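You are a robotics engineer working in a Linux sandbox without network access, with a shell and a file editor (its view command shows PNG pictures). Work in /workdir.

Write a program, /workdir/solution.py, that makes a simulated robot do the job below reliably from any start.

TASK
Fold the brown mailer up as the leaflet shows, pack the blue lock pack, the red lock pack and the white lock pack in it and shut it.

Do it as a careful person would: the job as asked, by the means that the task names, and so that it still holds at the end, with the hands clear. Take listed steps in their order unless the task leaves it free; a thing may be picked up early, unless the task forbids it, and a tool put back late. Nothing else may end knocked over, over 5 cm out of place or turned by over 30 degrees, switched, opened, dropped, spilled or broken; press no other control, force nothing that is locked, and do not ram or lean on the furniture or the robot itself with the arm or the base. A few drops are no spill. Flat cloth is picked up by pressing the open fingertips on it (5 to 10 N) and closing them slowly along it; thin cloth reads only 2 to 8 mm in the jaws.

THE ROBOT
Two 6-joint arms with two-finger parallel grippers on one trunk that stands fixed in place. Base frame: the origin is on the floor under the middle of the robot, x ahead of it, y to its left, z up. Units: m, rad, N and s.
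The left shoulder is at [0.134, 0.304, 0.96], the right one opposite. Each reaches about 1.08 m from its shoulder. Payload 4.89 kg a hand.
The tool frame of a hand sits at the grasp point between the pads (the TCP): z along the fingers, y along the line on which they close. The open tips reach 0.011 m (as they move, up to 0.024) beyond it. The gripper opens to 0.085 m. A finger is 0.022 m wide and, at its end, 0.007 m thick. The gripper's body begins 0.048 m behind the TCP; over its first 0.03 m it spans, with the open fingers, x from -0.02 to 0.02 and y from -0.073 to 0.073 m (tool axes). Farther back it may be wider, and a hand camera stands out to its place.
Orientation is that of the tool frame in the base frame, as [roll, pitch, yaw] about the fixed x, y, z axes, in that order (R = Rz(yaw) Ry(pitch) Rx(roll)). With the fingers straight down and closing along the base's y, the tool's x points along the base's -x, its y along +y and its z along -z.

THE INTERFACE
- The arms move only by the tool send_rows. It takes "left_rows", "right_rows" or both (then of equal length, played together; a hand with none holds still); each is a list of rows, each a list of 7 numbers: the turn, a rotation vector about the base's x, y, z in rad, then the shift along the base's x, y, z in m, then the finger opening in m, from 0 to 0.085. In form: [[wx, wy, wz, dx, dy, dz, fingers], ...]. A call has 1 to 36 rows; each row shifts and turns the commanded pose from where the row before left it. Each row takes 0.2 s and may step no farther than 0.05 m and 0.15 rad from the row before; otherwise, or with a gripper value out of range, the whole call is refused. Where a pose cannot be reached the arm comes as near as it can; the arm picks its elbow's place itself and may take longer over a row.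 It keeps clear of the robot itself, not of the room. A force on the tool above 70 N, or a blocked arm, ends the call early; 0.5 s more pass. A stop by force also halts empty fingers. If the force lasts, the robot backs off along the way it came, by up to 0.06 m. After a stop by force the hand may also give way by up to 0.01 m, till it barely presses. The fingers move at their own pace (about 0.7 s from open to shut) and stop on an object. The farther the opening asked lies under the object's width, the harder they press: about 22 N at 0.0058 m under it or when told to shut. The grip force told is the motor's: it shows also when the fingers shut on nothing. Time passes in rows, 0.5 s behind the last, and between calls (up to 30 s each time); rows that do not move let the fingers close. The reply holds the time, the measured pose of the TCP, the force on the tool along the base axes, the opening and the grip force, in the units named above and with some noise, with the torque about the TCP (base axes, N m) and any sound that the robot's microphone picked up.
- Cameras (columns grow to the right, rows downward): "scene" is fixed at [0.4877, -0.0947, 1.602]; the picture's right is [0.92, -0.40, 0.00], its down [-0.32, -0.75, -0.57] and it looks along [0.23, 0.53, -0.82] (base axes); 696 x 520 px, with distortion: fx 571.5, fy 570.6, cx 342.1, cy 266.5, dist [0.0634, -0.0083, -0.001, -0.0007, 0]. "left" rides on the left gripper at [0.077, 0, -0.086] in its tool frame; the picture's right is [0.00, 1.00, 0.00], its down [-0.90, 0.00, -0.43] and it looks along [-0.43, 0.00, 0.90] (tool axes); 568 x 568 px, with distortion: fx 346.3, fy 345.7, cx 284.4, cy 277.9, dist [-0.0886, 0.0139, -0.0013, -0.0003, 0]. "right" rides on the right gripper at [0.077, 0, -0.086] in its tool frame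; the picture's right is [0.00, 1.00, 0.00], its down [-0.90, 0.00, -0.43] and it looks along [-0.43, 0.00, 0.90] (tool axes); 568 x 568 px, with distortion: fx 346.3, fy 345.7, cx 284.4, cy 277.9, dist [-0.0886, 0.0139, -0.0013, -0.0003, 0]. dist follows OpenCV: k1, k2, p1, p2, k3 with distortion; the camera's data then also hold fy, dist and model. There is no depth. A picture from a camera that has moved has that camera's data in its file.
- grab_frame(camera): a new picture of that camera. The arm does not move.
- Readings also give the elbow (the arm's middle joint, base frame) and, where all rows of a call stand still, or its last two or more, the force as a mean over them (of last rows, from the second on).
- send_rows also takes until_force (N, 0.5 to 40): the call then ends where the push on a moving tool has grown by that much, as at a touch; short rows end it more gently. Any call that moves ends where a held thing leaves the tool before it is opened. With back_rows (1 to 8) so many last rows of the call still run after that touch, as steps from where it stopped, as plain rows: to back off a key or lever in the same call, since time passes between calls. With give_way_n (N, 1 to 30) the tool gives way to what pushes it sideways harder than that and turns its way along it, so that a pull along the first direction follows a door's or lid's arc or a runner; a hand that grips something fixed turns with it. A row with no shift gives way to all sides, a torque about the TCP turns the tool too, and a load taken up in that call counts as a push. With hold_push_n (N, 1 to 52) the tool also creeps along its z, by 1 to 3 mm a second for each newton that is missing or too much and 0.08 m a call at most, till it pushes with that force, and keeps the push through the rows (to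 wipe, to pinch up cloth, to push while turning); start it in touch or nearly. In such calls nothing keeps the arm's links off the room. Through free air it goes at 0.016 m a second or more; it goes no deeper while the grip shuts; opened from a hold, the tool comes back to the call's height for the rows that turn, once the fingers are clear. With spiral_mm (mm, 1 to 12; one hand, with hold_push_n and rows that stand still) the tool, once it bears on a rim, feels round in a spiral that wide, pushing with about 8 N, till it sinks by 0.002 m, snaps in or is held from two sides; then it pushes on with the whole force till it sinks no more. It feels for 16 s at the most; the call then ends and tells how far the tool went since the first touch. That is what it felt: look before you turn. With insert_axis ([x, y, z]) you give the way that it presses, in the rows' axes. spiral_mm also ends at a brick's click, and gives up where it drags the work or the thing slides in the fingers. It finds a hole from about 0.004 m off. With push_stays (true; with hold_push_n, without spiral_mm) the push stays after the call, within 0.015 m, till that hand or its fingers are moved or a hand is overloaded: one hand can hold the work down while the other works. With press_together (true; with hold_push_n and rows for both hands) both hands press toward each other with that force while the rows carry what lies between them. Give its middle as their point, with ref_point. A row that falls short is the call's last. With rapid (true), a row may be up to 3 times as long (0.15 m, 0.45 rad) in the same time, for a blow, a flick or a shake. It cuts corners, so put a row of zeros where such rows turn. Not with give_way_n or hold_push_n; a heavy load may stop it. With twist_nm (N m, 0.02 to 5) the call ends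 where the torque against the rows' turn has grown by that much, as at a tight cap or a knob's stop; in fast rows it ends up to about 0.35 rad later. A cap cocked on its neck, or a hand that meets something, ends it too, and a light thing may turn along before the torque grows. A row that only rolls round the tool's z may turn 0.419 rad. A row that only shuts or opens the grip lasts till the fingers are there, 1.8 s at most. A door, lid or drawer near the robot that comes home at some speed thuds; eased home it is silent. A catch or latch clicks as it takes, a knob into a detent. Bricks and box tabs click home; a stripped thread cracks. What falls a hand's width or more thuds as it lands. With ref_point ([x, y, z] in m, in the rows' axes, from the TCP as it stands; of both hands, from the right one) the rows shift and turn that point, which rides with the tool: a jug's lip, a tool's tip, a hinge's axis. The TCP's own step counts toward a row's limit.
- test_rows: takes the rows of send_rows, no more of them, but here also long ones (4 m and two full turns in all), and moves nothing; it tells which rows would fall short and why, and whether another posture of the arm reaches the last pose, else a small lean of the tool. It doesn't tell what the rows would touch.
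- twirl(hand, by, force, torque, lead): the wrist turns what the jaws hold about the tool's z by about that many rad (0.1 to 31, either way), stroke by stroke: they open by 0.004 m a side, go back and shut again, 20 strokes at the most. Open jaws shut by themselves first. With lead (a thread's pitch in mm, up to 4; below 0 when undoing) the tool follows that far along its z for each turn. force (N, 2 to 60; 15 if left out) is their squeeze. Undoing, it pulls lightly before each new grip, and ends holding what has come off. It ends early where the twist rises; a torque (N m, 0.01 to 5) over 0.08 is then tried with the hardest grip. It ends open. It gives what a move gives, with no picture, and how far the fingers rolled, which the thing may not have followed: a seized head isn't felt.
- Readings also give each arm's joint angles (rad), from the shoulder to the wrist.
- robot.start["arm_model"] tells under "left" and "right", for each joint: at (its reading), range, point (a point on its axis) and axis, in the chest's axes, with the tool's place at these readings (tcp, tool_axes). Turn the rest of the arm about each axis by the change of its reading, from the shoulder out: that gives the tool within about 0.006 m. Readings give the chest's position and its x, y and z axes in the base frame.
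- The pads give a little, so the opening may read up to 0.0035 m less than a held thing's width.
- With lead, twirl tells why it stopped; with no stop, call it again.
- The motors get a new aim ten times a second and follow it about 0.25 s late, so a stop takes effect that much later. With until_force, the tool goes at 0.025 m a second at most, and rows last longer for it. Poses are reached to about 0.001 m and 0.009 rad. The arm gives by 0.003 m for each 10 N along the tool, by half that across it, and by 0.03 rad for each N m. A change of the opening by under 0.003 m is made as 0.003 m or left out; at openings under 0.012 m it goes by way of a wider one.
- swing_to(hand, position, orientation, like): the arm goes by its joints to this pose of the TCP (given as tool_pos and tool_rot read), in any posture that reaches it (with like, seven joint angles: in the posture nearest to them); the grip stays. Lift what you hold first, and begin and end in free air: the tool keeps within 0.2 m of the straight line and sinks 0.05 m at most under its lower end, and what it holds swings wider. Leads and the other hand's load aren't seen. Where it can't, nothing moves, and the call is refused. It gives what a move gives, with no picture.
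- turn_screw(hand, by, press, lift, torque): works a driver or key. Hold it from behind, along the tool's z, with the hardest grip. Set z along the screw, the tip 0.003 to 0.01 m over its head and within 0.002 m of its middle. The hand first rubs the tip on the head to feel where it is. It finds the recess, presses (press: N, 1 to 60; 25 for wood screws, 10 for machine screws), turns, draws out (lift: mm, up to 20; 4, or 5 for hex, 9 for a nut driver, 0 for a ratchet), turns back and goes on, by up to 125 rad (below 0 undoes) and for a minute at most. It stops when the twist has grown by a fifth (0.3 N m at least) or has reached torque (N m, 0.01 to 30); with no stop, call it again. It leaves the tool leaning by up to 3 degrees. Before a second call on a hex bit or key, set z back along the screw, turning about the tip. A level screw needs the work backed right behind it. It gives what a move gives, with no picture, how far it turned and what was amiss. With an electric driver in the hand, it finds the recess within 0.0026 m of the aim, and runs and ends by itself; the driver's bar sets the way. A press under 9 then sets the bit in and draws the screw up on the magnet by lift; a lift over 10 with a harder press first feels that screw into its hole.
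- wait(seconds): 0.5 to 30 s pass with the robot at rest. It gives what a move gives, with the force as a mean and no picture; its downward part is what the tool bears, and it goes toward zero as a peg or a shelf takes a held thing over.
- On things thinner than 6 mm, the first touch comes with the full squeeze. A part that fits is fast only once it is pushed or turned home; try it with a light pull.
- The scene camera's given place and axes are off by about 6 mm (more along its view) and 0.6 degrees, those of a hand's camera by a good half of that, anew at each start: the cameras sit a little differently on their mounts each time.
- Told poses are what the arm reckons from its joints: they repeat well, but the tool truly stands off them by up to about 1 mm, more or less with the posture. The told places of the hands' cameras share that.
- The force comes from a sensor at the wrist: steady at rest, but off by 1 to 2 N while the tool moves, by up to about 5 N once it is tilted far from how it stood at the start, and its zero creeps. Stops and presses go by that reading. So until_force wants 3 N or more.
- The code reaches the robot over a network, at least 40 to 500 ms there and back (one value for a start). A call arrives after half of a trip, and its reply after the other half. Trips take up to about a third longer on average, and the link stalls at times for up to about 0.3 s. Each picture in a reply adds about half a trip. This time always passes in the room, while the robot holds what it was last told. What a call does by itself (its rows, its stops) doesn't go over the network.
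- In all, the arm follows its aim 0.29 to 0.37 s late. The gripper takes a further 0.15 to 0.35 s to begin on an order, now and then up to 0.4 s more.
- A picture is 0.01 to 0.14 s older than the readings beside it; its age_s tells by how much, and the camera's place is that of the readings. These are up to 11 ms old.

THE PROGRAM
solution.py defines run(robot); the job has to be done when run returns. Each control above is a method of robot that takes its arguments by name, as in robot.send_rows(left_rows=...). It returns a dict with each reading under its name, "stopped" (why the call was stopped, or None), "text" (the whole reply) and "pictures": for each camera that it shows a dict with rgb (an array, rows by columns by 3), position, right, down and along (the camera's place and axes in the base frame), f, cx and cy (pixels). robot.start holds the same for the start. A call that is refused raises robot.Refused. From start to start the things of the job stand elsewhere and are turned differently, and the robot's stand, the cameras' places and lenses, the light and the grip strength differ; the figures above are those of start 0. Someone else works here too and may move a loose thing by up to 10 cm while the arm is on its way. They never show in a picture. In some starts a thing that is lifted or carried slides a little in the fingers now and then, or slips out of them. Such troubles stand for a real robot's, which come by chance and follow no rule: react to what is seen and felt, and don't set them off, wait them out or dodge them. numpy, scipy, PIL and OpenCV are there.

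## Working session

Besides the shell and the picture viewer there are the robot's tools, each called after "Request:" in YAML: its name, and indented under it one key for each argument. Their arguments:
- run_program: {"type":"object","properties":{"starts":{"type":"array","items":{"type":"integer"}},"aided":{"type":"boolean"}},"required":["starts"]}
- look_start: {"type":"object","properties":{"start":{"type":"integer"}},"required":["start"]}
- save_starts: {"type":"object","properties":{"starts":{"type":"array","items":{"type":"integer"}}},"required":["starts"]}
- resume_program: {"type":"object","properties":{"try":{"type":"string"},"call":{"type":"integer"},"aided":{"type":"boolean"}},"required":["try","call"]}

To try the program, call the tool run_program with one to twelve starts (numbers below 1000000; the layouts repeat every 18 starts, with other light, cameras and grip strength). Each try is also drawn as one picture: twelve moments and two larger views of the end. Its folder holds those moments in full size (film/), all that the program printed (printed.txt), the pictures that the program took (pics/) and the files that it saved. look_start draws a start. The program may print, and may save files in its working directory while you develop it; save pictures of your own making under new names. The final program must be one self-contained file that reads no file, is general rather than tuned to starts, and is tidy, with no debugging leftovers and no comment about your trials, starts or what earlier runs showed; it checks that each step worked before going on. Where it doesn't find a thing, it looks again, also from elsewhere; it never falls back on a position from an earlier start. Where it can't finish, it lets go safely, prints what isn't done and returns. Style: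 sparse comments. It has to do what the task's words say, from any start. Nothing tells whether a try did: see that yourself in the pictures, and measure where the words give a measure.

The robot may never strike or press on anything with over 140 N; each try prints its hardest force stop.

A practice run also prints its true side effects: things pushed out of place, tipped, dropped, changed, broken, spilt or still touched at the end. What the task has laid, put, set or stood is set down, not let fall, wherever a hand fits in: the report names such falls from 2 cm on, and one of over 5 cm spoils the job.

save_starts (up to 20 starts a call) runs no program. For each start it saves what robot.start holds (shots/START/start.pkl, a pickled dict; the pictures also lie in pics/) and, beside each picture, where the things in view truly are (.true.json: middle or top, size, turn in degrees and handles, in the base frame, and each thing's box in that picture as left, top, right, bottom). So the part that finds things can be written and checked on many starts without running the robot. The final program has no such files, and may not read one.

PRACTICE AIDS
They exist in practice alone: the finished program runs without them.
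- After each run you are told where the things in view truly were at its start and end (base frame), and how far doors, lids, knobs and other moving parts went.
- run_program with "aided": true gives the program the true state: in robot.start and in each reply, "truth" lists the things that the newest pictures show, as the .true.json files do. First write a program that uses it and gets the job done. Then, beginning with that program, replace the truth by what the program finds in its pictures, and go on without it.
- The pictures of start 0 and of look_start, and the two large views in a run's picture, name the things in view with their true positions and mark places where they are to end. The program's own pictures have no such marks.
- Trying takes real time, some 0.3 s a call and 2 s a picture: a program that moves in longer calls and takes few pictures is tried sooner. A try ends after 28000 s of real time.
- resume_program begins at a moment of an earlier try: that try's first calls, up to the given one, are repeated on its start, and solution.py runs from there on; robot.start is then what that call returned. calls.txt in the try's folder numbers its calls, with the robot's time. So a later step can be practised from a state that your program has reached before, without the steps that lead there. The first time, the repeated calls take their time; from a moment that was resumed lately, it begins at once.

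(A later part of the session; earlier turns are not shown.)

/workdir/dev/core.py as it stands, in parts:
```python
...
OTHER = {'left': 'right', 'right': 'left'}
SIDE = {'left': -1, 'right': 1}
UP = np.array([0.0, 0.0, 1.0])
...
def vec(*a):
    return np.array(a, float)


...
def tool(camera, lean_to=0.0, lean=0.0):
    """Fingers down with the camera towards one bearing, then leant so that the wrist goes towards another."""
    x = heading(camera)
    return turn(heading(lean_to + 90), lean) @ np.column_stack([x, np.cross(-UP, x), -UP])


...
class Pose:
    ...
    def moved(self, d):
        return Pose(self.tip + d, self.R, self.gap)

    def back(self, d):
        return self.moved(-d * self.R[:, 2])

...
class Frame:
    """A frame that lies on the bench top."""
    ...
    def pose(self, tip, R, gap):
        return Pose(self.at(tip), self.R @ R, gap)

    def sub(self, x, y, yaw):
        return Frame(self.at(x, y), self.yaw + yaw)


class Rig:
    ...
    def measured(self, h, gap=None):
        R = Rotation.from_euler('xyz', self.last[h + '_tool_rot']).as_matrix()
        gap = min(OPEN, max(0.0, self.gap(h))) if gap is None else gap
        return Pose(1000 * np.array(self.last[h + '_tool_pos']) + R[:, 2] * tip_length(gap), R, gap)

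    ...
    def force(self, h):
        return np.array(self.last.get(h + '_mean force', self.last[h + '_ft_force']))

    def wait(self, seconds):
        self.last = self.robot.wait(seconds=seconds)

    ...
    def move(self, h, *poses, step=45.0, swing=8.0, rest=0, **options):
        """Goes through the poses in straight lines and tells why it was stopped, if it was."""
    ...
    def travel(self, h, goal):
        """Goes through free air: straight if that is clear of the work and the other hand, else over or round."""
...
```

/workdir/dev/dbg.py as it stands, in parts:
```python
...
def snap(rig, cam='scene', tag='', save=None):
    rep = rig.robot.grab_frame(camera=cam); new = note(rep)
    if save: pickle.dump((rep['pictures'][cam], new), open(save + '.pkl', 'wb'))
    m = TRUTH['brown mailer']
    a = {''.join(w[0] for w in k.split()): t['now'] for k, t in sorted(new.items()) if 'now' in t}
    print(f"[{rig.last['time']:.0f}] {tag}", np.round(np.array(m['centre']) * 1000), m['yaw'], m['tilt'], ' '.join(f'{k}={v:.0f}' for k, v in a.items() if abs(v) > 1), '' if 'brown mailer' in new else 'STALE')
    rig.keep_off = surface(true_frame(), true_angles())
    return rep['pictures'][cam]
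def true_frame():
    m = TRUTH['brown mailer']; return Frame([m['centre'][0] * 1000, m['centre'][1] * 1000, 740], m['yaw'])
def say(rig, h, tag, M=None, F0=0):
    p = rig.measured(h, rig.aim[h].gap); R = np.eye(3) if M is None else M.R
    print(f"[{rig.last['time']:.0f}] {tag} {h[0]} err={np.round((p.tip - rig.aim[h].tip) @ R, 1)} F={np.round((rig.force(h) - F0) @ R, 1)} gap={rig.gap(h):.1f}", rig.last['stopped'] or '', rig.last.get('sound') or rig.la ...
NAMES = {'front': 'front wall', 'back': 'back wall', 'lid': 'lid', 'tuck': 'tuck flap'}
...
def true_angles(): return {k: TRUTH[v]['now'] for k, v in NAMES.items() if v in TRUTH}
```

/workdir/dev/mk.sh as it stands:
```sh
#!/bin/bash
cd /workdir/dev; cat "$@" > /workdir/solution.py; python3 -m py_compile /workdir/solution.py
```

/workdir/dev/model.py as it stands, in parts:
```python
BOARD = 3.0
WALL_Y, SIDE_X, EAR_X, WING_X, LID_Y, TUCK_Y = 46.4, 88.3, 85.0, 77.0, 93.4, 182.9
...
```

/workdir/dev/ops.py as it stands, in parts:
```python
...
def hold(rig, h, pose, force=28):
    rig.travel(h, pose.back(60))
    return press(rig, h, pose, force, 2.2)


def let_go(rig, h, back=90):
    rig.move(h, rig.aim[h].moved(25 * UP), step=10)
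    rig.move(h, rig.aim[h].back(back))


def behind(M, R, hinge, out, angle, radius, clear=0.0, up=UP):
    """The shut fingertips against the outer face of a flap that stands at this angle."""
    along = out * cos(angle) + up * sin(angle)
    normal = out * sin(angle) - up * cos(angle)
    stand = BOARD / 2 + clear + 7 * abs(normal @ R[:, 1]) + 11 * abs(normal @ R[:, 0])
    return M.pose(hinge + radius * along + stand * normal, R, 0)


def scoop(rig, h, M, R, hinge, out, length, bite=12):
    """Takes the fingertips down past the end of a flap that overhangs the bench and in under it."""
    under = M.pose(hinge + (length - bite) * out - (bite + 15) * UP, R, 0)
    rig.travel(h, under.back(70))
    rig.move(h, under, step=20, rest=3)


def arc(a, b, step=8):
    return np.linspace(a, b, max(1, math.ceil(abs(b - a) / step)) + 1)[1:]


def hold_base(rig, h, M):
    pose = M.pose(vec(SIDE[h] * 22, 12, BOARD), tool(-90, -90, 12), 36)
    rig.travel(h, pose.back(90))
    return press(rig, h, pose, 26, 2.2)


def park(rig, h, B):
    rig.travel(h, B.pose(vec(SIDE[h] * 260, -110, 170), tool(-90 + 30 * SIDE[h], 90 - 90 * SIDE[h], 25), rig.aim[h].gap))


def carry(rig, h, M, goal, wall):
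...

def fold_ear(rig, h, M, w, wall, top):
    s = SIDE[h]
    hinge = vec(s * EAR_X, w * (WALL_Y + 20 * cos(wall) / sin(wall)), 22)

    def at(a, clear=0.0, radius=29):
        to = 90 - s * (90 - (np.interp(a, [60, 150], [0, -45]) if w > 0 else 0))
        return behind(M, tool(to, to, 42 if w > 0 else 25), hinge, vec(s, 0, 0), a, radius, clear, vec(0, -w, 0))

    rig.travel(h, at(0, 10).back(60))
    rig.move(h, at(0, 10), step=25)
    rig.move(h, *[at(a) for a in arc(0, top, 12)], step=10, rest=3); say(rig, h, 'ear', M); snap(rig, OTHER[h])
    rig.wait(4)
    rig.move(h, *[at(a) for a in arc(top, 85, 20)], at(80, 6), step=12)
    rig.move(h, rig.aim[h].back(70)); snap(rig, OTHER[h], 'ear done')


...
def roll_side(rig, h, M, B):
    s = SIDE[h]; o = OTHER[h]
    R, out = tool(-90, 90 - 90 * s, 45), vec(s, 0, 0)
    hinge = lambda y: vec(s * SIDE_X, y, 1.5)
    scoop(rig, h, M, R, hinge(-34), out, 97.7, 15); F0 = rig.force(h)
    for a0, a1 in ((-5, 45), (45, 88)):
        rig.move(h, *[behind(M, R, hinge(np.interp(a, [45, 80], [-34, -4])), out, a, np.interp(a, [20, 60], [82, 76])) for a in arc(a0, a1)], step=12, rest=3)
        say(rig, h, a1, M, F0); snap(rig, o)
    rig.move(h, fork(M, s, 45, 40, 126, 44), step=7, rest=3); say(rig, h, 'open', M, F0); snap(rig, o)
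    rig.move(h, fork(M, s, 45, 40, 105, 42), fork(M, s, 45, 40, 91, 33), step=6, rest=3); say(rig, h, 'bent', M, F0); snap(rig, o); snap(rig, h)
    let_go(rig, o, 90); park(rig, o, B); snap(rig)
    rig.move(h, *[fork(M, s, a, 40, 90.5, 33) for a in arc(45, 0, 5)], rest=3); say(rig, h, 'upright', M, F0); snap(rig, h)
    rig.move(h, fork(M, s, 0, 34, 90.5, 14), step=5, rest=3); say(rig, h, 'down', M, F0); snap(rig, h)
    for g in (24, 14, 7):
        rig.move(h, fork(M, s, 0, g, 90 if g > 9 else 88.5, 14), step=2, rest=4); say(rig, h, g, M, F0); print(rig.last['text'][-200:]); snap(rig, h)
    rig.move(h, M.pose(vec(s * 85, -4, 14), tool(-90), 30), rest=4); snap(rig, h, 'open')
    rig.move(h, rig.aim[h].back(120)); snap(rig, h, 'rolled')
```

Request:
resume_program:
  try: "017_start0"
  call: 78
  aided: true

```text
start 0: the program ran to its end; ended at 287 s after 87 calls; force stops 0; side effects: sample mailer left side is still touched; sample mailer left inner is still touched; picture: runs/019_start0/film.png
truly, at the start (base frame, m): brown mailer middle [0.656, 0.376, 0.741], turned -103.0 degrees; blue lock pack middle [0.774, 0.618, 0.751], turned -153.0 degrees; brown mailer inside top [0.66, 0.376, 0.743], turned -103.0 degrees; red lock pack middle [0.704, 0.088, 0.751], turned 175.0 degrees; white lock pack middle [0.865, 0.224, 0.751], turned -52.0 degrees; brown mailer left front ear middle [0.612, 0.493, 0.741], turned to -0.0 degrees (shut 90.0, open 0.0); brown mailer left wall top middle [0.686, 0.512, 0.741], turned to -0.0 degrees (shut 90.0, open 0.0); brown mailer left inner wall middle [0.692, 0.537, 0.741], turned to 0.0 degrees (shut 90.0, open 0.0); brown mailer left outer wall middle [0.68, 0.486, 0.741], turned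 to -0.0 degrees (shut 90.0, open 0.0); brown mailer front wall middle [0.588, 0.392, 0.741], turned to 0.0 degrees (shut 90.0, open 0.0); brown mailer left back ear middle [0.745, 0.464, 0.741], turned to 0.0 degrees (shut 90.0, open 0.0); brown mailer right front ear middle [0.566, 0.289, 0.741], turned to -0.0 degrees (shut 90.0, open 0.0); brown mailer back wall middle [0.724, 0.361, 0.741], turned to -0.0 degrees (shut 90.0, open 0.0); black rotor middle [0.667, -0.035, 0.749], turned -78.0 degrees; brown mailer right inner wall middle [0.62, 0.215, 0.741], turned to 0.0 degrees (shut 90.0, open 0.0); brown mailer right outer wall middle [0.632, 0.267, 0.741], turned to -0.0 degrees (shut 90.0, open 0.0)
truly, at the end (base frame, m): brown mailer middle [0.55, 0.333, 0.81], turned -102.0 degrees; blue lock pack middle [0.774, 0.618, 0.751], turned -153.0 degrees; brown mailer inside top [0.554, 0.334, 0.809], turned -102.0 degrees; red lock pack middle [0.704, 0.088, 0.751], turned 175.0 degrees; white lock pack middle [0.865, 0.224, 0.751], turned -52.0 degrees; brown mailer left front ear middle [0.556, 0.388, 0.891], turned to 86.7 degrees (shut 90.0, open 0.0); brown mailer left wall top middle [0.598, 0.39, 0.882], turned to 50.7 degrees (shut 90.0, open 0.0); brown mailer left inner wall middle [0.587, 0.378, 0.865], turned to 85.0 degrees (shut 90.0, open 0.0); brown mailer left outer wall middle [0.581, 0.401, 0.866], turned to 84.0 degrees (shut 90.0, open 0.0); brown mailer front wall middle [0.523, 0.313, 0.859], turned to 66.1 degrees (shut 90.0, open 0.0); brown mailer left lid wing middle [0.687, 0.398, 0.838], turned to -0.0 degrees (shut 90.0, open 0.0); brown mailer back wall middle [0.605, 0.334, 0.787], turned to 66.9 degrees (shut 90.0, open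 0.0); brown mailer lid middle [0.67, 0.317, 0.794], turned to -19.4 degrees (shut 90.0, open 0.0); brown mailer right front ear middle [0.526, 0.24, 0.813], turned to 92.3 degrees (shut 90.0, open 0.0); brown mailer right back ear middle [0.58, 0.253, 0.763], turned to 87.0 degrees (shut 90.0, open 0.0); brown mailer tuck flap middle [0.733, 0.304, 0.795], turned to 0.1 degrees (shut 90.0, open 0.0)
truly, parts that move: brown mailer left front ear turns from 90 (shut) to 0 (open) degrees: -0 at the start, -1 to 158.1 on the way, 86.7 at the end; brown mailer left wall top turns from 90 (shut) to 0 (open) degrees: -0 at the start, -0 to 74.6 on the way, 50.7 at the end; brown mailer left inner wall turns from 90 (shut) to 0 (open) degrees: 0 at the start, 0 to 114.8 on the way, 85 at the end; brown mailer left outer wall turns from 90 (shut) to 0 (open) degrees: -0 at the start, -0.1 to 100.8 on the way, 84 at the end; brown mailer front wall turns from 90 (shut) to 0 (open) degrees: 0 at the start, 0 to 81.5 on the way, 66.1 at the end; brown mailer left back ear turns from 90 (shut) to 0 (open) degrees: 0 at the start, -0.8 to 154.6 on the way, 86.6 at the end; brown mailer right front ear turns from 90 (shut) to 0 (open) degrees: -0 at the start, -1 to 158.6 on the way, 92.3 at the end; brown mailer back wall turns from 90 (shut) to 0 (open) degrees: -0 at the start, -0 to 80.4 on the way, 66.9 at the end
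bw=71 fw=72 lbe=91 lfe=92 l=-20 rbe=87 rfe=93 
[253] 45 l err=[ 0.1  0.9 -0.6] F=[ 0.4 -0.7 -0.7] gap=0.0  
[253]  [585. 299. 741.] -90.0 0 bw=71 fw=72 lbe=91 lfe=92 liw=7 low=41 lwt=8 l=-20 rbe=87 rfe=92 
[256] 88 l err=[ 0.1  0.1 -0.3] F=[ 0.2 -0.1  0.2] gap=0.0  
[256]  [585. 299. 741.] -90.0 0 bw=71 fw=72 lbe=91 lfe=92 liw=5 low=81 lwt=6 rbe=87 rfe=92 
[259] open l err=[-0.1  0.8 -0.4] F=[ 0.5 -0.2  0.9] gap=39.9  
[259]  [585. 299. 741.] -90.0 0 bw=71 fw=72 lbe=91 lfe=92 liw=4 low=83 lwt=5 rbe=87 rfe=92 
[262] bent l err=[-1.2  1.   2.7] F=[-4.1 -1.2  6.2] gap=40.3  
[262]  [585. 299. 741.] -90.0 0 bw=69 fw=70 lbe=128 lfe=128 liw=7 low=100 lwt=28 rbe=87 rfe=92 
[262]  [585. 299. 741.] -90.0 0 bw=69 fw=70 lbe=128 lfe=128 liw=7 low=100 lwt=28 rbe=87 rfe=92 
[268]  [585. 296. 741.] -89.0 0 bw=68 fw=68 lbe=121 lfe=122 liw=8 low=100 lwt=26 l=-20 rfe=92 
[271] upright l err=[0.4 1.1 1.7] F=[ 4.2 -1.6 10.5] gap=44.8  
[271]  [585. 303. 741.] -89.0 0 bw=67 fw=68 lbe=120 lfe=121 liw=28 low=99 lwt=75 l=-20 rbe=87 rfe=92 
[274] down l err=[-1.8  1.1  2.9] F=[ 1.1 -0.4 12. ] gap=55.9  
[274]  [585. 310. 741.] -90.0 0 bw=67 fw=66 lbe=107 lfe=110 liw=34 low=94 lwt=74 l=-20 rbe=87 rfe=92 
[277] 24 l err=[-1.4  0.1  1.7] F=[-0.9 -0.6  7.4] gap=38.4  
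: [0.1529, -0.3659, 1.3713]
left joints allow a turn about the tool's z of: [2.793, -3.142]
chest position: [-0.0001, -0.0, 0.96]
chest axes: [[1.0, 0.0, 0.0001], [0.0, 1.0, 0.0], [-0.0001, 0.0, 1.0]]
[277]  [584. 304. 741.] -90.0 0 bw=67 fw=65 lbe=90 lfe=90 liw=100 low=89 lwt=72 l=-20 rbe=87 rfe=92 
[281] 14 l err=[-0.2 -0.5  0.5] F=[ 1.7 -1.2  3.5] gap=12.2  
ight_elbow: [0.1529, -0.3659, 1.3713]
left joints allow a turn about the tool's z of: [2.793, -3.142]
chest position: [-0.0, -0.0, 0.96]
chest axes: [[1.0, 0.0, 0.0], [0.0, 1.0, 0.0], [0.0, 0.0, 1.0]]
[281]  [583. 299. 742.] -90.0 0 bw=66 fw=65 lbe=89 lfe=89 liw=110 low=90 lwt=65 l=-20 rbe=87 rfe=92 
[283] 7 l err=[-0.1 -0.3  0.3] F=[ 1.3 -1.3  1. ] gap=9.1  
ight_elbow: [0.1529, -0.3659, 1.3713]
left joints allow a turn about the tool's z of: [2.793, -3.142]
chest position: [-0.0, -0.0, 0.96]
chest axes: [[1.0, 0.0, 0.0], [0.0, 1.0, 0.0], [0.0, 0.0, 1.0]]
[283]  [583. 300. 742.] -90.0 0 bw=66 fw=65 lbe=90 lfe=90 liw=115 low=90 lwt=65 l=-20 rbe=87 rfe=92 
[286] open [583. 308. 741.] -90.0 0 bw=66 fw=66 lbe=88 lfe=88 liw=95 low=87 lwt=58 l=-20 rbe=87 rfe=92 
[287] rolled [550. 333. 810.] -102.0 53 bw=67 fw=66 lbe=87 lfe=87 liw=85 low=84 lwt=51 l=-19 rbe=87 rfe=92
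```

```bash
cd /workdir; head -32 runs/019_start0/printed.txt | cut -c1-170; ls runs/019_start0/pics/*.png | tr '\n' ' ' | sed 's#runs/019_start0/pics/##g'
```

```text
[129]  [610. 280. 741.] -2.0 0 bw=80 fw=82 l=-20 
[141] pinch l err=[-1.1  0.1  0.9] F=[0.2 0.3 0.6] gap=2.7  
[149] carried [583. 299. 741.] -90.0 0 bw=79 fw=81 l=-21 
press left 8.9 23.8
[159] held [583. 299. 741.] -90.0 0 bw=79 fw=81 l=-21 
[168] ear r err=[ 0.4 -0.8  0.9] F=[ 1.7 -1.1 -1.7] gap=0.0  
[168]  [583. 299. 741.] -90.0 0 bw=72 fw=81 l=-21 rbe=150 
[176] ear done [584. 299. 741.] -90.0 0 bw=72 fw=81 l=-21 rbe=87 
[184] ear r err=[ 0.1  0.2 -0.2] F=[ 0.2 -0.2 -0.5] gap=0.0  
[184]  [584. 299. 741.] -90.0 0 bw=72 fw=72 l=-21 rbe=87 rfe=159 
[192] ear done [584. 299. 741.] -90.0 0 bw=72 fw=72 l=-21 rbe=87 rfe=93 
[197]  [584. 299. 741.] -90.0 0 bw=72 fw=72 l=-21 rbe=87 rfe=93 
press right 13.4 24.0
[210] held [584. 299. 741.] -90.0 0 bw=72 fw=72 l=-21 rbe=87 rfe=93 
[219] ear l err=[ 0.2  0.8 -0.2] F=[-0.5 -0.3 -0.5] gap=0.0  
[219]  [584. 300. 741.] -90.0 0 bw=72 fw=72 lbe=155 l=-21 rbe=87 rfe=93 
[227] ear done [584. 300. 741.] -90.0 0 bw=72 fw=72 lbe=91 l=-21 rbe=87 rfe=93 
[235] ear l err=[ 0.2  0.2 -0.1] F=[-0.8  1.6 -0.3] gap=0.0  
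[235]  [584. 300. 741.] -90.0 0 bw=71 fw=72 lbe=91 lfe=158 l=-20 rbe=87 rfe=93 
[243] ear done [584. 300. 741.] -90.0 0 bw=71 fw=72 lbe=91 lfe=92 l=-20 rbe=87 rfe=93 
[245] ears [584. 300. 741.] -90.0 0 bw=71 fw=72 lbe=91 lfe=92 l=-20 rbe=87 rfe=93 
[253] 45 l err=[ 0.1  0.9 -0.6] F=[ 0.4 -0.7 -0.7] gap=0.0  
[253]  [585. 299. 741.] -90.0 0 bw=71 fw=72 lbe=91 lfe=92 liw=7 low=41 lwt=8 l=-20 rbe=87 rfe=92 
[256] 88 l err=[ 0.1  0.1 -0.3] F=[ 0.2 -0.1  0.2] gap=0.0  
[256]  [585. 299. 741.] -90.0 0 bw=71 fw=72 lbe=91 lfe=92 liw=5 low=81 lwt=6 rbe=87 rfe=92 
[259] open l err=[-0.1  0.8 -0.4] F=[ 0.5 -0.2  0.9] gap=39.9  
[259]  [585. 299. 741.] -90.0 0 bw=71 fw=72 lbe=91 lfe=92 liw=4 low=83 lwt=5 rbe=87 rfe=92 
[262] bent l err=[-1.2  1.   2.7] F=[-4.1 -1.2  6.2] gap=40.3  
[262]  [585. 299. 741.] -90.0 0 bw=69 fw=70 lbe=128 lfe=128 liw=7 low=100 lwt=28 rbe=87 rfe=92 
[262]  [585. 299. 741.] -90.0 0 bw=69 fw=70 lbe=128 lfe=128 liw=7 low=100 lwt=28 rbe=87 rfe=92 
[268]  [585. 296. 741.] -89.0 0 bw=68 fw=68 lbe=121 lfe=122 liw=8 low=100 lwt=26 l=-20 rfe=92 
[271] upright l err=[0.4 1.1 1.7] F=[ 4.2 -1.6 10.5] gap=44.8  
102_scene.png 103_left.png 113_left.png 119_left.png 124_left.png 129_left.png 134_left.png 138_left.png 143_left.png 150_right.png 155_right.png 159_right.png 164_right.png 168_right.png 170_left.png 175_right.png 177_right.png 179_right.png 182_right.png 183_left.png 187_scene.png 189_left.png 191_left.png 193_left.png 195_left.png 198_left.png 200_left.png 202_left.png 
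```

```bash
cd /workdir; sed -n '150,170p' runs/019_start0/calls.txt | tr '\n' ';'; tail -12 runs/019_start0/calls.txt | tr '\n' ';'
cat > dev/t4.py <<'EOF'

def run(robot):
    rig = Rig(robot); snap(rig, 'left'); h = 'left'; s = -1
    M = true_frame(); rig.aim[h] = M.pose(vec(s * 85, -4, 14), tool(-90), 7)
    for z in (11, 8, 5):
        rig.move(h, M.pose(vec(s * 85, -4, z), tool(-90), 7), step=2, rest=4); say(rig, h, z, M); snap(rig, h)
        print([k for k in rig.last if 'left' not in k and 'right' not in k], rig.last['text'][:80])
    rig.move(h, M.pose(vec(s * 85, -4, 8), tool(-90), 30), rest=4); snap(rig, h, 'open')
EOF
dev/mk.sh core.py model.py dbg.py ops.py t4.py
```

```text
150 267.5 s send_rows;151 267.6 s grab_frame;152 270.9 s send_rows;153 271.0 s grab_frame;154 273.9 s send_rows;155 274.1 s grab_frame;156 277.0 s send_rows;157 277.1 s grab_frame;158 281.1 s send_rows;159 281.2 s grab_frame;160 283.2 s send_rows;161 283.3 s grab_frame;162 285.6 s send_rows;163 285.7 s grab_frame;164 287.2 s send_rows;165 287.3 s grab_frame;154 273.9 s send_rows;155 274.1 s grab_frame;156 277.0 s send_rows;157 277.1 s grab_frame;158 281.1 s send_rows;159 281.2 s grab_frame;160 283.2 s send_rows;161 283.3 s grab_frame;162 285.6 s send_rows;163 285.7 s grab_frame;164 287.2 s send_rows;165 287.3 s grab_frame;
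```

Request:
resume_program:
  try: "019_start0"
  call: 160
  aided: true

```text
start 0: the program ran to its end; ended at 292 s after 9 calls; force stops 0; side effects: sample mailer left side is still touched; sample mailer left inner is still touched; picture: runs/020_start0/film.png
truly, at the start (base frame, m): brown mailer middle [0.656, 0.376, 0.741], turned -103.0 degrees; blue lock pack middle [0.774, 0.618, 0.751], turned -153.0 degrees; brown mailer inside top [0.66, 0.376, 0.743], turned -103.0 degrees; red lock pack middle [0.704, 0.088, 0.751], turned 175.0 degrees; white lock pack middle [0.865, 0.224, 0.751], turned -52.0 degrees; brown mailer left front ear middle [0.612, 0.493, 0.741], turned to -0.0 degrees (shut 90.0, open 0.0); brown mailer left wall top middle [0.686, 0.512, 0.741], turned to -0.0 degrees (shut 90.0, open 0.0); brown mailer left inner wall middle [0.692, 0.537, 0.741], turned to 0.0 degrees (shut 90.0, open 0.0); brown mailer left outer wall middle [0.68, 0.486, 0.741], turned to -0.0 degrees (shut 90.0, open 0.0); brown mailer front wall middle [0.588, 0.392, 0.741], turned to 0.0 degrees (shut 90.0, open 0.0); brown mailer left back ear middle [0.745, 0.464, 0.741], turned to 0.0 degrees (shut 90.0, open 0.0); brown mailer right front ear middle [0.566, 0.289, 0.741], turned to -0.0 degrees (shut 90.0, open 0.0); brown mailer back wall middle [0.724, 0.361, 0.741], turned to -0.0 degrees (shut 90.0, open 0.0); black rotor middle [0.667, -0.035, 0.749], turned -78.0 degrees; brown mailer right inner wall middle [0.62, 0.215, 0.741], turned to 0.0 degrees (shut 90.0, open 0.0); brown mailer right outer wall middle [0.632, 0.267, 0.741], turned to -0.0 degrees (shut 90.0, open 0.0)
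truly, at the end (base frame, m): brown mailer middle [0.582, 0.309, 0.742], turned -90.0 degrees; blue lock pack middle [0.774, 0.618, 0.751], turned -153.0 degrees; brown mailer inside top [0.586, 0.309, 0.743], turned -90.0 degrees; red lock pack middle [0.704, 0.088, 0.751], turned 175.0 degrees; white lock pack middle [0.865, 0.224, 0.751], turned -52.0 degrees; brown mailer left inner wall middle [0.583, 0.383, 0.773], turned to 97.5 degrees (shut 90.0, open 0.0); brown mailer left outer wall middle [0.583, 0.398, 0.766], turned to 87.7 degrees (shut 90.0, open 0.0); brown mailer left wall top middle [0.583, 0.396, 0.791], turned to 57.3 degrees (shut 90.0, open 0.0); brown mailer left front ear middle [0.545, 0.395, 0.77], turned to 88.4 degrees (shut 90.0, open 0.0); brown mailer left back ear middle [0.62, 0.394, 0.77], turned to 88.3 degrees (shut 90.0, open 0.0); brown mailer front wall middle [0.526, 0.31, 0.763], turned to 65.5 degrees (shut 90.0, open 0.0); brown mailer back wall middle [0.638, 0.309, 0.763], turned to 66.2 degrees (shut 90.0, open 0.0); brown mailer left lid wing middle [0.681, 0.402, 0.818], turned to 0.0 degrees (shut 90.0, open 0.0); brown mailer lid middle [0.679, 0.308, 0.817], turned to -20.6 degrees (shut 90.0, open 0.0); brown mailer right front ear middle [0.544, 0.225, 0.77], turned to 92.4 degrees (shut 90.0, open 0.0); brown mailer right back ear middle [0.619, 0.223, 0.77], turned to 87.1 degrees (shut 90.0, open 0.0)
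truly, parts that move: brown mailer left front ear turns from 90 (shut) to 0 (open) degrees: -0 at the start, -1 to 158.1 on the way, 88.4 at the end; brown mailer left wall top turns from 90 (shut) to 0 (open) degrees: -0 at the start, -0 to 74.6 on the way, 57.3 at the end; brown mailer left inner wall turns from 90 (shut) to 0 (open) degrees: 0 at the start, 0 to 115.1 on the way, 97.5 at the end; brown mailer left outer wall turns from 90 (shut) to 0 (open) degrees: -0 at the start, -0.1 to 100.8 on the way, 87.7 at the end; brown mailer front wall turns from 90 (shut) to 0 (open) degrees: 0 at the start, 0 to 81.5 on the way, 65.5 at the end; brown mailer left back ear turns from 90 (shut) to 0 (open) degrees: 0 at the start, -0.8 to 154.6 on the way, 88.3 at the end; brown mailer right front ear turns from 90 (shut) to 0 (open) degrees: -0 at the start, -1 to 158.6 on the way, 92.4 at the end; brown mailer back wall turns from 90 (shut) to 0 (open) degrees: -0 at the start, -0 to 80.4 on the way, 66.2 at the end
[283]  [583. 300. 742.] -90.0 0 bw=66 fw=65 lbe=90 lfe=90 liw=115 low=90 lwt=65 l=-20 rbe=87 rfe=92 
[285] 11 l err=[-0.2  0.7  2.7] F=[-0.2 -0.7  5. ] gap=9.1  
[285]  [583. 300. 741.] -90.0 0 bw=66 fw=65 lbe=90 lfe=90 liw=115 low=90 lwt=65 l=-20 rbe=87 rfe=92 
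['stopped', 'text', 'time', 'chest position', 'chest axes', 'truth', 'pictures'] time: 285.4
left_tool_pos: [0.5797, 0.3851, 0.7778]
left_tool_rot: [3.138, 0.0, 
[288] 8 l err=[-0.2  0.8  5.4] F=[-0.  -2.5 12.3] gap=9.1  
[288]  [583. 300. 741.] -90.0 0 bw=66 fw=65 lbe=90 lfe=90 liw=115 low=90 lwt=65 l=-20 rbe=87 rfe=92 
['stopped', 'text', 'time', 'chest position', 'chest axes', 'truth', 'pictures'] time: 287.6
left_tool_pos: [0.5798, 0.3851, 0.7775]
left_tool_rot: [3.136, 0.0, 
[290] 5 l err=[-0.2  1.4  5.7] F=[ 0.8 -1.1 13.2] gap=9.1  
[290]  [583. 300. 742.] -90.0 0 bw=66 fw=65 lbe=90 lfe=90 liw=115 low=90 lwt=65 l=-20 rbe=87 rfe=92 
['stopped', 'text', 'time', 'chest position', 'chest axes', 'truth', 'pictures'] time: 289.7
left_tool_pos: [0.5803, 0.3851, 0.7748]
left_tool_rot: [3.138, 0.004
[292] open [582. 309. 742.] -90.0 0 bw=66 fw=66 lbe=88 lfe=88 liw=98 low=88 lwt=57 l=-21 rbe=87 rfe=92
```

```bash
cd /workdir
python3 - <<'EOF'
s=open('dev/ops.py').read()
s+='''

def crease(rig, h, M, R, hinge, out, radius, angle, seconds):
    """Presses a flap on to this angle by the measured place of the fingertips, and keeps it there."""
    goal = behind(M, R, hinge, out, angle, radius)
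    zero = rig.force(h)
    for _ in range(4):
        short = goal.tip - rig.measured(h, 0).tip
        if np.linalg.norm(short) < 1 or np.linalg.norm(rig.aim[h].tip - goal.tip) > 15:
            break
        rig.move(h, rig.aim[h].moved(short * min(1.2, 6 / np.linalg.norm(short))), step=3, rest=3); say(rig, h, 'crease', M)
    rig.wait(seconds)


def fold_front(rig, near, M, top):
    s, far = SIDE[near], OTHER[near]
    R, hinge, out = tool(90 - 90 * s, -90, 45), vec(s * 59, -WALL_Y, 1.5), vec(0, -1, 0)
    scoop(rig, far, M, R, hinge, out, 46)
    at = lambda a, r=35: behind(M, R, vec(s * np.interp(a, [60, 120], [59, 15]), -WALL_Y, 1.5), out, a, r)
    rig.move(far, *[at(a) for a in arc(5, 100)], step=10, rest=2); snap(rig, near); M = true_frame()
    rig.move(far, *[at(a) for a in arc(100, top)], step=10, rest=3)
    crease(rig, far, M, R, vec(s * 15, -WALL_Y, 1.5), out, 35, top, 7); snap(rig, near)
    rig.move(far, *[behind(M, R, vec(s * 15, -WALL_Y, 1.5), out, a, 35) for a in arc(top, 75, 15)], step=10)
    rig.move(far, rig.aim[far].back(70)); snap(rig, near, 'front done')


def fold_back(rig, near, M, top):
    s = SIDE[near]
    R, out = tool(90 - 90 * s, 90, 45), vec(0, 1, 0)
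    scoop(rig, near, M, R, vec(s * 59, WALL_Y, 1.5), out, 176.6, 16)
    keys = np.array([(0, 160, 59), (30, 152, 59), (70, 148, 50), (98, 135, 10), (101, 35, -10), (top, 35, -10)])
    at = lambda a, r, x: behind(M, R, vec(s * x, WALL_Y, 1.5), out, a, r)
    way = [at(*(u + (v - u) * t)) for u, v in zip(keys, keys[1:]) for t in np.arange(1, 7) / 6]
    rig.move(near, *way[:24], step=15, rest=2); snap(rig, near); M = true_frame()
    rig.move(near, *[at(a, 35, -10) for a in arc(101, top)], step=8, rest=3)
    crease(rig, near, M, R, vec(s * -10, WALL_Y, 1.5), out, 35, top, 7); snap(rig, near)
    rig.move(near, *[at(a, np.interp(a, [80, top], [28, 35]), -10) for a in arc(top, 80, 15)], step=10)
    rig.move(near, rig.aim[near].moved(M.R @ vec(0, 120, 0))); snap(rig, near, 'back done')
'''
s=s.replace("def fold_ear(rig, h, M, w, wall, top):","def fold_ear(rig, h, M, w, wall, start, top):")
s=s.replace("""    rig.travel(h, at(0, 10).back(60))
    rig.move(h, at(0, 10), step=25)
    rig.move(h, *[at(a) for a in arc(0, top, 12)]""","""    rig.travel(h, at(start, 9).back(60))
    rig.move(h, at(start, 9), step=25)
    rig.move(h, *[at(a) for a in arc(start, top, 12)]""")
s=s.replace("""; print(rig.last['text'][-200:]); snap(rig, h)""","""; snap(rig, h)""")
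s=s.replace("""    rig.move(h, M.pose(vec(s * 85, -4, 14), tool(-90), 30), rest=4); snap(rig, h, 'open')""","""    rig.move(h, M.pose(vec(s * 85, -4, 14), tool(-90), 30), rest=4); snap(rig, h, 'open')
    rig.move(h, M.pose(vec(s * 85, -4, 14), tool(-90), 70), rest=3)""")
open('dev/ops.py','w').write(s)
s=open('dev/dbg.py').read()
s=s.replace("rig.last.get('sound') or rig.last.get('sounds') or ''","[l for l in rig.last['text'].split('\\n') if not l.startswith(('left', 'right', 'chest', 'time'))] or ''")
open('dev/dbg.py','w').write(s)
EOF
cat > dev/t3.py <<'EOF'

def run(robot):
    rig = Rig(robot); snap(rig, 'left')
    near, far = 'left', 'right'; s = SIDE[near]
    B = Frame(vec(572, 300, 740), -90)
    hold(rig, near, true_frame().pose(vec(-s * 22, 14, BOARD), tool(90, 90, 25), 70)); snap(rig, near, 'held')
    fold_front(rig, near, true_frame(), 158)
    let_go(rig, near, 100); snap(rig, near)
    hold(rig, far, true_frame().pose(vec(-s * 22, -12, BOARD), tool(-90, -90, 25), 70)); snap(rig, near, 'held')
    fold_back(rig, near, true_frame(), 158)
    let_go(rig, far, 100); snap(rig, far)
    park(rig, far, B)
    carry(rig, near, true_frame(), B.sub(0, 12, 0), true_angles()['front']); snap(rig, near, 'carried')
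    for h in (far, near):
        o = OTHER[h]; park(rig, h, B); snap(rig, h)
        hold_base(rig, o, true_frame()); snap(rig, o, 'held'); M = true_frame(); A = true_angles()
        for w, n in ((1, 'back'), (-1, 'front')): fold_ear(rig, h, M, w, A[n], A[n + ' ear', SIDE[h]], 162)
        if h == far: park(rig, h, B); let_go(rig, o); snap(rig, o)
    park(rig, near, B); snap(rig, near, 'ears')
    roll_side(rig, near, true_frame(), B)
EOF
dev/mk.sh core.py model.py dbg.py ops.py t3.py
```

```text
(no output)
```

Request:
resume_program:
  try: "016_start0"
  call: 20
  aided: true

```text
start 0: the program crashed; ended at 154 s after 55 calls; force stops 3, the hardest at 93 N; side effects: sample mailer is still touched; picture: runs/021_start0/film.png
truly, at the start (base frame, m): brown mailer middle [0.656, 0.376, 0.741], turned -103.0 degrees; blue lock pack middle [0.774, 0.618, 0.751], turned -153.0 degrees; brown mailer inside top [0.66, 0.376, 0.743], turned -103.0 degrees; red lock pack middle [0.704, 0.088, 0.751], turned 175.0 degrees; white lock pack middle [0.865, 0.224, 0.751], turned -52.0 degrees; brown mailer left front ear middle [0.612, 0.493, 0.741], turned to -0.0 degrees (shut 90.0, open 0.0); brown mailer left wall top middle [0.686, 0.512, 0.741], turned to -0.0 degrees (shut 90.0, open 0.0); brown mailer left inner wall middle [0.692, 0.537, 0.741], turned to 0.0 degrees (shut 90.0, open 0.0); brown mailer left outer wall middle [0.68, 0.486, 0.741], turned to -0.0 degrees (shut 90.0, open 0.0); brown mailer front wall middle [0.588, 0.392, 0.741], turned to 0.0 degrees (shut 90.0, open 0.0); brown mailer left back ear middle [0.745, 0.464, 0.741], turned to 0.0 degrees (shut 90.0, open 0.0); brown mailer right front ear middle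 [0.566, 0.289, 0.741], turned to -0.0 degrees (shut 90.0, open 0.0); brown mailer back wall middle [0.724, 0.361, 0.741], turned to -0.0 degrees (shut 90.0, open 0.0); black rotor middle [0.667, -0.035, 0.749], turned -78.0 degrees; brown mailer right inner wall middle [0.62, 0.215, 0.741], turned to 0.0 degrees (shut 90.0, open 0.0); brown mailer right outer wall middle [0.632, 0.267, 0.741], turned to -0.0 degrees (shut 90.0, open 0.0)
truly, at the end (base frame, m): brown mailer middle [0.584, 0.299, 0.741], turned -90.0 degrees; blue lock pack middle [0.774, 0.618, 0.751], turned -153.0 degrees; brown mailer inside top [0.588, 0.299, 0.743], turned -90.0 degrees; red lock pack middle [0.661, 0.053, 0.751], turned -123.0 degrees; white lock pack middle [0.865, 0.224, 0.751], turned -52.0 degrees; brown mailer front wall middle [0.538, 0.3, 0.765], turned to 91.1 degrees (shut 90.0, open 0.0); brown mailer back wall middle [0.654, 0.299, 0.742], turned to 0.4 degrees (shut 90.0, open 0.0); brown mailer left outer wall middle [0.584, 0.411, 0.742], turned to 0.0 degrees (shut 90.0, open 0.0); brown mailer left front ear middle [0.527, 0.401, 0.764], turned to -33.5 degrees (shut 90.0, open 0.0); brown mailer left back ear middle [0.653, 0.404, 0.742], turned to 0.0 degrees (shut 90.0, open 0.0); brown mailer left wall top middle [0.584, 0.438, 0.742], turned to 0.0 degrees (shut 90.0, open 0.0); brown mailer lid middle [0.716, 0.299, 0.765], turned to 31.3 degrees (shut 90.0, open 0.0); brown mailer right outer wall middle [0.584, 0.187, 0.742], turned to 0.3 degrees (shut 90.0, open 0.0); brown mailer right front ear middle [0.528, 0.198, 0.764], turned to -30.1 degrees (shut 90.0, open 0.0); brown mailer right back ear middle [0.653, 0.195, 0.742], turned to 0.3 degrees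 (shut 90.0, open 0.0); brown mailer left lid wing middle [0.717, 0.393, 0.766], turned to 0.0 degrees (shut 90.0, open 0.0)
truly, parts that move: brown mailer left front ear turns from 90 (shut) to 0 (open) degrees: -0 at the start, -66.8 to -0 on the way, -33.5 at the end; brown mailer left wall top turns from 90 (shut) to 0 (open) degrees: -0 at the start, -0 to -0 on the way, 0 at the end; brown mailer left inner wall turns from 90 (shut) to 0 (open) degrees: 0 at the start, 0 to 0 on the way, -0 at the end; brown mailer left outer wall turns from 90 (shut) to 0 (open) degrees: -0 at the start, -0.1 to -0 on the way, 0 at the end; brown mailer front wall turns from 90 (shut) to 0 (open) degrees: 0 at the start, 0 to 156.9 on the way, 91.1 at the end; brown mailer left back ear turns from 90 (shut) to 0 (open) degrees: 0 at the start, 0 to 0 on the way, 0 at the end; brown mailer right front ear turns from 90 (shut) to 0 (open) degrees: -0 at the start, -66.8 to -0 on the way, -30.1 at the end; brown mailer back wall turns from 90 (shut) to 0 (open) degrees: -0 at the start, -0 to 0.9 on the way, 0.4 at the end
[40]  [607. 279. 742.] -1.0 0  
press left 9.5 31.9
[49] held [607. 279. 741.] -1.0 0  
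[58]  [608. 282. 741.] -2.0 0 fw=94 
[64] crease r err=[ 0.1 -0.2  9.4] F=[-6.1 -8.8 14.2] gap=0.0  
[66] crease r err=[0.4 2.3 9.4] F=[-3.3  0.3 13.4] gap=0.0  
[67] crease r err=[1.2 2.3 7.5] F=[-1.8  1.7  9.3] gap=0.0  
[69] crease r err=[1.7 1.3 6.6] F=[ 1.3 -0.5  6. ] gap=0.0  
[76]  [608. 282. 741.] -2.0 0 fw=155 lfe=-61 rfe=-61 
[80] front done [608. 282. 741.] -2.0 0 fw=92 lfe=-34 rfe=-34 
[83]  [608. 281. 742.] -2.0 0 fw=92 lfe=-34 rfe=-34 
press right 12.7 25.1
[94] held [599. 205. 742.] 0.0 0 fw=92 rfe=-34 
[108]  [601. 203. 742.] 1.0 1 fw=92 l=32 rfe=-34 
[117]  [604. 204. 742.] 1.0 1 fw=91 l=32 rfe=-34 
[120] back done [606. 205. 742.] 1.0 0 fw=91 l=31 rfe=-34 
[123]  [606. 205. 742.] 1.0 0 fw=91 l=31 rfe=-34 
[132] pinch l err=[-0.   0.4  0.6] F=[0.8 0.2 0.3] gap=2.7  ['stops so far: 3, the hardest at 93 N']
[141] carried [584. 299. 742.] -90.0 0 fw=91 lfe=-34 l=31 rfe=-30 
[142]  [584. 299. 742.] -90.0 0 fw=91 lfe=-34 l=31 rfe=-30 
press left 8.9 24.1
[150] held [584. 299. 741.] -90.0 0 fw=91 lfe=-34 l=31 rfe=-30 
travel score right -1000
SHORT right [-989.  -32.   34.] time: 153.5
left_tool_pos: [0.5912, 0.3213, 0.7672]
left_tool_rot: [3.138, 0.215, 3.136]
left_ft_force: [-5.0, -0.5, 25.1]
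left_moment: [0.02, 0.32, -0.01]
left_finger_gap: 0.0372
left_grasp_force: 4.
Traceback (most recent call last):
  File "solution.py", line 486, in run
    for w, n in ((1, 'back'), (-1, 'front')): fold_ear(rig, h, M, w, A[n], A[n + ' ear', SIDE[h]], 162)
                                              ~~~~~~~~^^^^^^^^^^^^^^^^^^^^^^^^^^^^^^^^^^^^^^^^^^^^^^^^^
  File "solution.py", line 401, in fold_ear
    rig.travel(h, at(start, 9).back(60))
    ~~~~~~~~~~^^^^^^^^^^^^^^^^^^^^^^^^^^
  File "solution.py", line 234, in travel
    raise Trouble(f'the {h} hand was stopped on its way: {stopped}')
<run_path>.Trouble: the right hand was stopped on its way: out of reach
```

```bash
cd /workdir; ls runs/021_start0/film; sed -n '40,56p' runs/021_start0/calls.txt | tr '\n' ';'; cat > dev/mont.py <<'EOF'
import sys,cv2,numpy as np
out,cols,w=sys.argv[1],int(sys.argv[2]),int(sys.argv[3]); ims=[]
for f in sys.argv[4:]:
    im=cv2.imread(f)
    if 'left' in f.split('/')[-1] or 'right' in f.split('/')[-1]: pass
    im=cv2.resize(im,(w,int(im.shape[0]*w/im.shape[1])),interpolation=cv2.INTER_AREA); cv2.putText(im,f.split('/')[-1][:-4],(4,16),0,.5,(0,0,255),1); ims.append(im)
h=max(i.shape[0] for i in ims); ims=[np.vstack([i,np.zeros((h-i.shape[0],w,3),np.uint8)]) for i in ims]
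ims+=[np.zeros_like(ims[0])]*(-len(ims)%cols)
cv2.imwrite(out,np.vstack([np.hstack(ims[i:i+cols]) for i in range(0,len(ims),cols)]))
EOF
python3 dev/mont.py /tmp/m.png 3 440 $(ls runs/021_start0/film/*.png | sed -n 4,9p)
```

```text
00_40s.png
01_46s.png
02_59s.png
03_64s.png
04_76s.png
05_82s.png
06_97s.png
07_107s.png
08_123s.png
09_132s.png
10_148s.png
11_154s.png
40 81.5 s send_rows;41 82.9 s send_rows;42 83.1 s grab_frame;43 86.4 s send_rows;44 89.5 s send_rows;45 92.5 s send_rows;46 94.0 s send_rows;47 94.2 s grab_frame;48 97.4 s send_rows;49 99.6 s send_rows;50 107.5 s send_rows;51 107.6 s grab_frame;52 109.3 s send_rows;53 116.9 s wait;54 117.1 s grab_frame;55 118.7 s send_rows;56 120.1 s send_rows;
```

View /tmp/m.png

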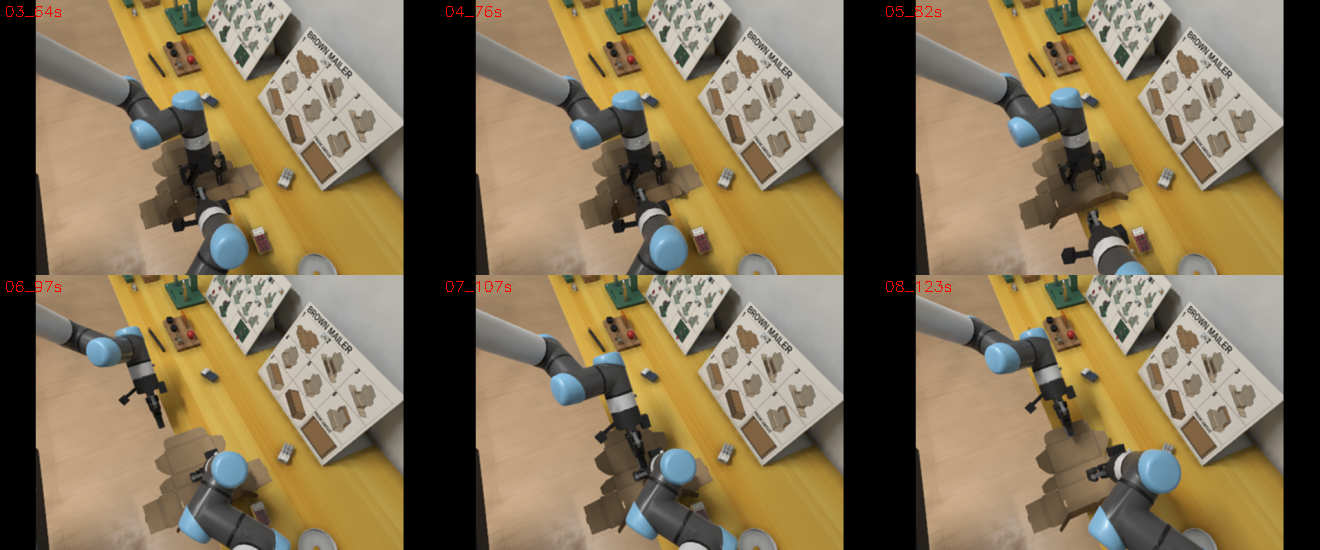

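```bash
cd /workdir; cat > dev/t4.py <<'EOF'

def run(robot):
    rig = Rig(robot); snap(rig, 'left'); h = 'right'; M = true_frame()
    pose = M.pose(vec(22, -12, BOARD), tool(-90, -90, 25), 70)
    rig.travel(h, pose.back(60)); snap(rig, 'left', 'travelled')
    for d in (45, 30, 15, 8):
        rig.move(h, pose.back(d), rest=2); say(rig, h, d, M); snap(rig, 'left')
EOF
dev/mk.sh core.py model.py dbg.py ops.py t4.py
```

```text
(no output)
```

Request:
resume_program:
  try: "021_start0"
  call: 42
  aided: true

```text
start 0: the program ran to its end; ended at 95 s after 11 calls; force stops 0; side effects: none; picture: runs/022_start0/film.png
truly, at the start (base frame, m): brown mailer middle [0.656, 0.376, 0.741], turned -103.0 degrees; blue lock pack middle [0.774, 0.618, 0.751], turned -153.0 degrees; brown mailer inside top [0.66, 0.376, 0.743], turned -103.0 degrees; red lock pack middle [0.704, 0.088, 0.751], turned 175.0 degrees; white lock pack middle [0.865, 0.224, 0.751], turned -52.0 degrees; brown mailer left front ear middle [0.612, 0.493, 0.741], turned to -0.0 degrees (shut 90.0, open 0.0); brown mailer left wall top middle [0.686, 0.512, 0.741], turned to -0.0 degrees (shut 90.0, open 0.0); brown mailer left inner wall middle [0.692, 0.537, 0.741], turned to 0.0 degrees (shut 90.0, open 0.0); brown mailer left outer wall middle [0.68, 0.486, 0.741], turned to -0.0 degrees (shut 90.0, open 0.0); brown mailer front wall middle [0.588, 0.392, 0.741], turned to 0.0 degrees (shut 90.0, open 0.0); brown mailer left back ear middle [0.745, 0.464, 0.741], turned to 0.0 degrees (shut 90.0, open 0.0); brown mailer right front ear middle [0.566, 0.289, 0.741], turned to -0.0 degrees (shut 90.0, open 0.0); brown mailer back wall middle [0.724, 0.361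, 0.741], turned to -0.0 degrees (shut 90.0, open 0.0); black rotor middle [0.667, -0.035, 0.749], turned -78.0 degrees; brown mailer right inner wall middle [0.62, 0.215, 0.741], turned to 0.0 degrees (shut 90.0, open 0.0); brown mailer right outer wall middle [0.632, 0.267, 0.741], turned to -0.0 degrees (shut 90.0, open 0.0)
truly, at the end (base frame, m): brown mailer middle [0.609, 0.253, 0.742], turned -5.0 degrees; blue lock pack middle [0.774, 0.618, 0.751], turned -153.0 degrees; brown mailer inside top [0.609, 0.257, 0.743], turned -5.0 degrees; red lock pack middle [0.704, 0.088, 0.751], turned 175.0 degrees; white lock pack middle [0.865, 0.224, 0.751], turned -52.0 degrees; brown mailer front wall middle [0.605, 0.208, 0.765], turned to 91.6 degrees (shut 90.0, open 0.0); brown mailer back wall middle [0.615, 0.323, 0.742], turned to 0.2 degrees (shut 90.0, open 0.0); brown mailer right outer wall middle [0.72, 0.244, 0.742], turned to 0.1 degrees (shut 90.0, open 0.0); brown mailer right front ear middle [0.705, 0.188, 0.764], turned to -33.5 degrees (shut 90.0, open 0.0); brown mailer right back ear middle [0.719, 0.313, 0.742], turned to 0.0 degrees (shut 90.0, open 0.0); brown mailer right wall top middle [0.747, 0.242, 0.742], turned to 0.1 degrees (shut 90.0, open 0.0); brown mailer lid middle [0.621, 0.391, 0.742], turned to -0.1 degrees (shut 90.0, open 0.0); brown mailer left outer wall middle [0.497, 0.263, 0.742], turned to -0.1 degrees (shut 90.0, open 0.0); brown mailer left front ear middle [0.503, 0.206, 0.764], turned to -33.5 degrees (shut 90.0, open 0.0); brown mailer left back ear middle [0.51, 0.331, 0.742], turned to 0.0 degrees (shut 90.0, open 0.0); brown mailer right inner wall middle [0.773, 0.239, 0.742], turned to -0.0 degrees (shut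 90.0, open 0.0)
truly, parts that move: brown mailer left front ear turns from 90 (shut) to 0 (open) degrees: -0 at the start, -66.8 to -0 on the way, -33.5 at the end; brown mailer left wall top turns from 90 (shut) to 0 (open) degrees: -0 at the start, -0 to -0 on the way, 0 at the end; brown mailer left inner wall turns from 90 (shut) to 0 (open) degrees: 0 at the start, 0 to 0 on the way, 0 at the end; brown mailer left outer wall turns from 90 (shut) to 0 (open) degrees: -0 at the start, -0.1 to -0 on the way, -0.1 at the end; brown mailer front wall turns from 90 (shut) to 0 (open) degrees: 0 at the start, 0 to 156.9 on the way, 91.6 at the end; brown mailer left back ear turns from 90 (shut) to 0 (open) degrees: 0 at the start, 0 to 0 on the way, 0 at the end; brown mailer right front ear turns from 90 (shut) to 0 (open) degrees: -0 at the start, -66.8 to -0 on the way, -33.5 at the end; brown mailer back wall turns from 90 (shut) to 0 (open) degrees: -0 at the start, -0 to 0.9 on the way, 0.2 at the end
[83]  [608. 281. 742.] -2.0 0 fw=92 lfe=-34 rfe=-34 
[88] travelled [608. 281. 742.] -2.0 0 fw=92 lfe=-34 rfe=-34 
[90] 45 r err=[ 0.3 -0.2  5.1] F=[-2.4  1.2 11.8] gap=81.3  
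[90]  [607. 281. 741.] -2.0 0 fw=95 lfe=-34 rfe=-34 
[92] 30 r err=[-0.   4.5 17.9] F=[-3.2  9.4 27.7] gap=73.0  
[92]  [608. 280. 741.] -2.0 0 fw=111 lfe=-34 rfe=-34 
[93] 15 r err=[0. 0. 0.] F=[-0.5  0.8  0.1] gap=68.0 stopped in row 3 (right hand): the held thing left the tool; the commanded pose is now the measured one ['stopped in row 3 (right hand): the held thing left the tool; the commanded pose is now the measured one']
[93]  [609. 253. 742.] -5.0 0 fw=93 lfe=-34 rfe=-34 
[95] 8 r err=[ 0.4  0.3 -0.3] F=[-1.   0.3 -0.5] gap=69.2  
[95]  [609. 253. 742.] -5.0 0 fw=92 lfe=-34 rfe=-34
```

```bash
cd /workdir
python3 - <<'EOF'
s=open('dev/ops.py').read()
s=s.replace("rig.travel(h, pose.back(60))\n    return press","rig.travel(h, pose.moved(70 * UP))\n    return press")
s=s.replace("rig.travel(h, pose.back(90))\n    return press","rig.travel(h, pose.moved(80 * UP))\n    return press")
s=s.replace("""    rig.move(h, rig.aim[h].moved(25 * UP), step=10)
    rig.move(h, rig.aim[h].back(back))""","""    rig.move(h, rig.aim[h].moved(20 * UP), step=10)
    rig.move(h, rig.aim[h].moved((back - 20) * UP))""")
s=s.replace("s * np.interp(a, [60, 120], [59, 15])","s * 59").replace("vec(s * 15, -WALL_Y, 1.5)","vec(s * 59, -WALL_Y, 1.5)")
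open('dev/ops.py','w').write(s)
s=open('dev/t3.py').read()
i,j=s.index("    hold(rig, near"),s.index("    park(rig, far, B)\n")
s=s[:i]+'''    rig.travel(near, B.pose(vec(-260, -60, 170), tool(-90), 0))
    hold(rig, far, true_frame().pose(vec(-s * 22, -24, BOARD), tool(-90, -90, 35), 70)); snap(rig, near, 'held')
    fold_back(rig, near, true_frame(), 158)
    let_go(rig, far, 70); snap(rig, far); rig.travel(far, B.pose(vec(220, -40, 110), tool(-90, 0, 45), 0))
    hold(rig, near, true_frame().pose(vec(-s * 22, 16, BOARD), tool(-90, -90, 4), 60)); snap(rig, near, 'held')
    fold_front(rig, near, true_frame(), 158)
    let_go(rig, near, 90); snap(rig, near)
'''+s[j:]
open('dev/t3.py','w').write(s)
EOF
dev/mk.sh core.py model.py dbg.py ops.py t3.py
```

```text
(no output)
```

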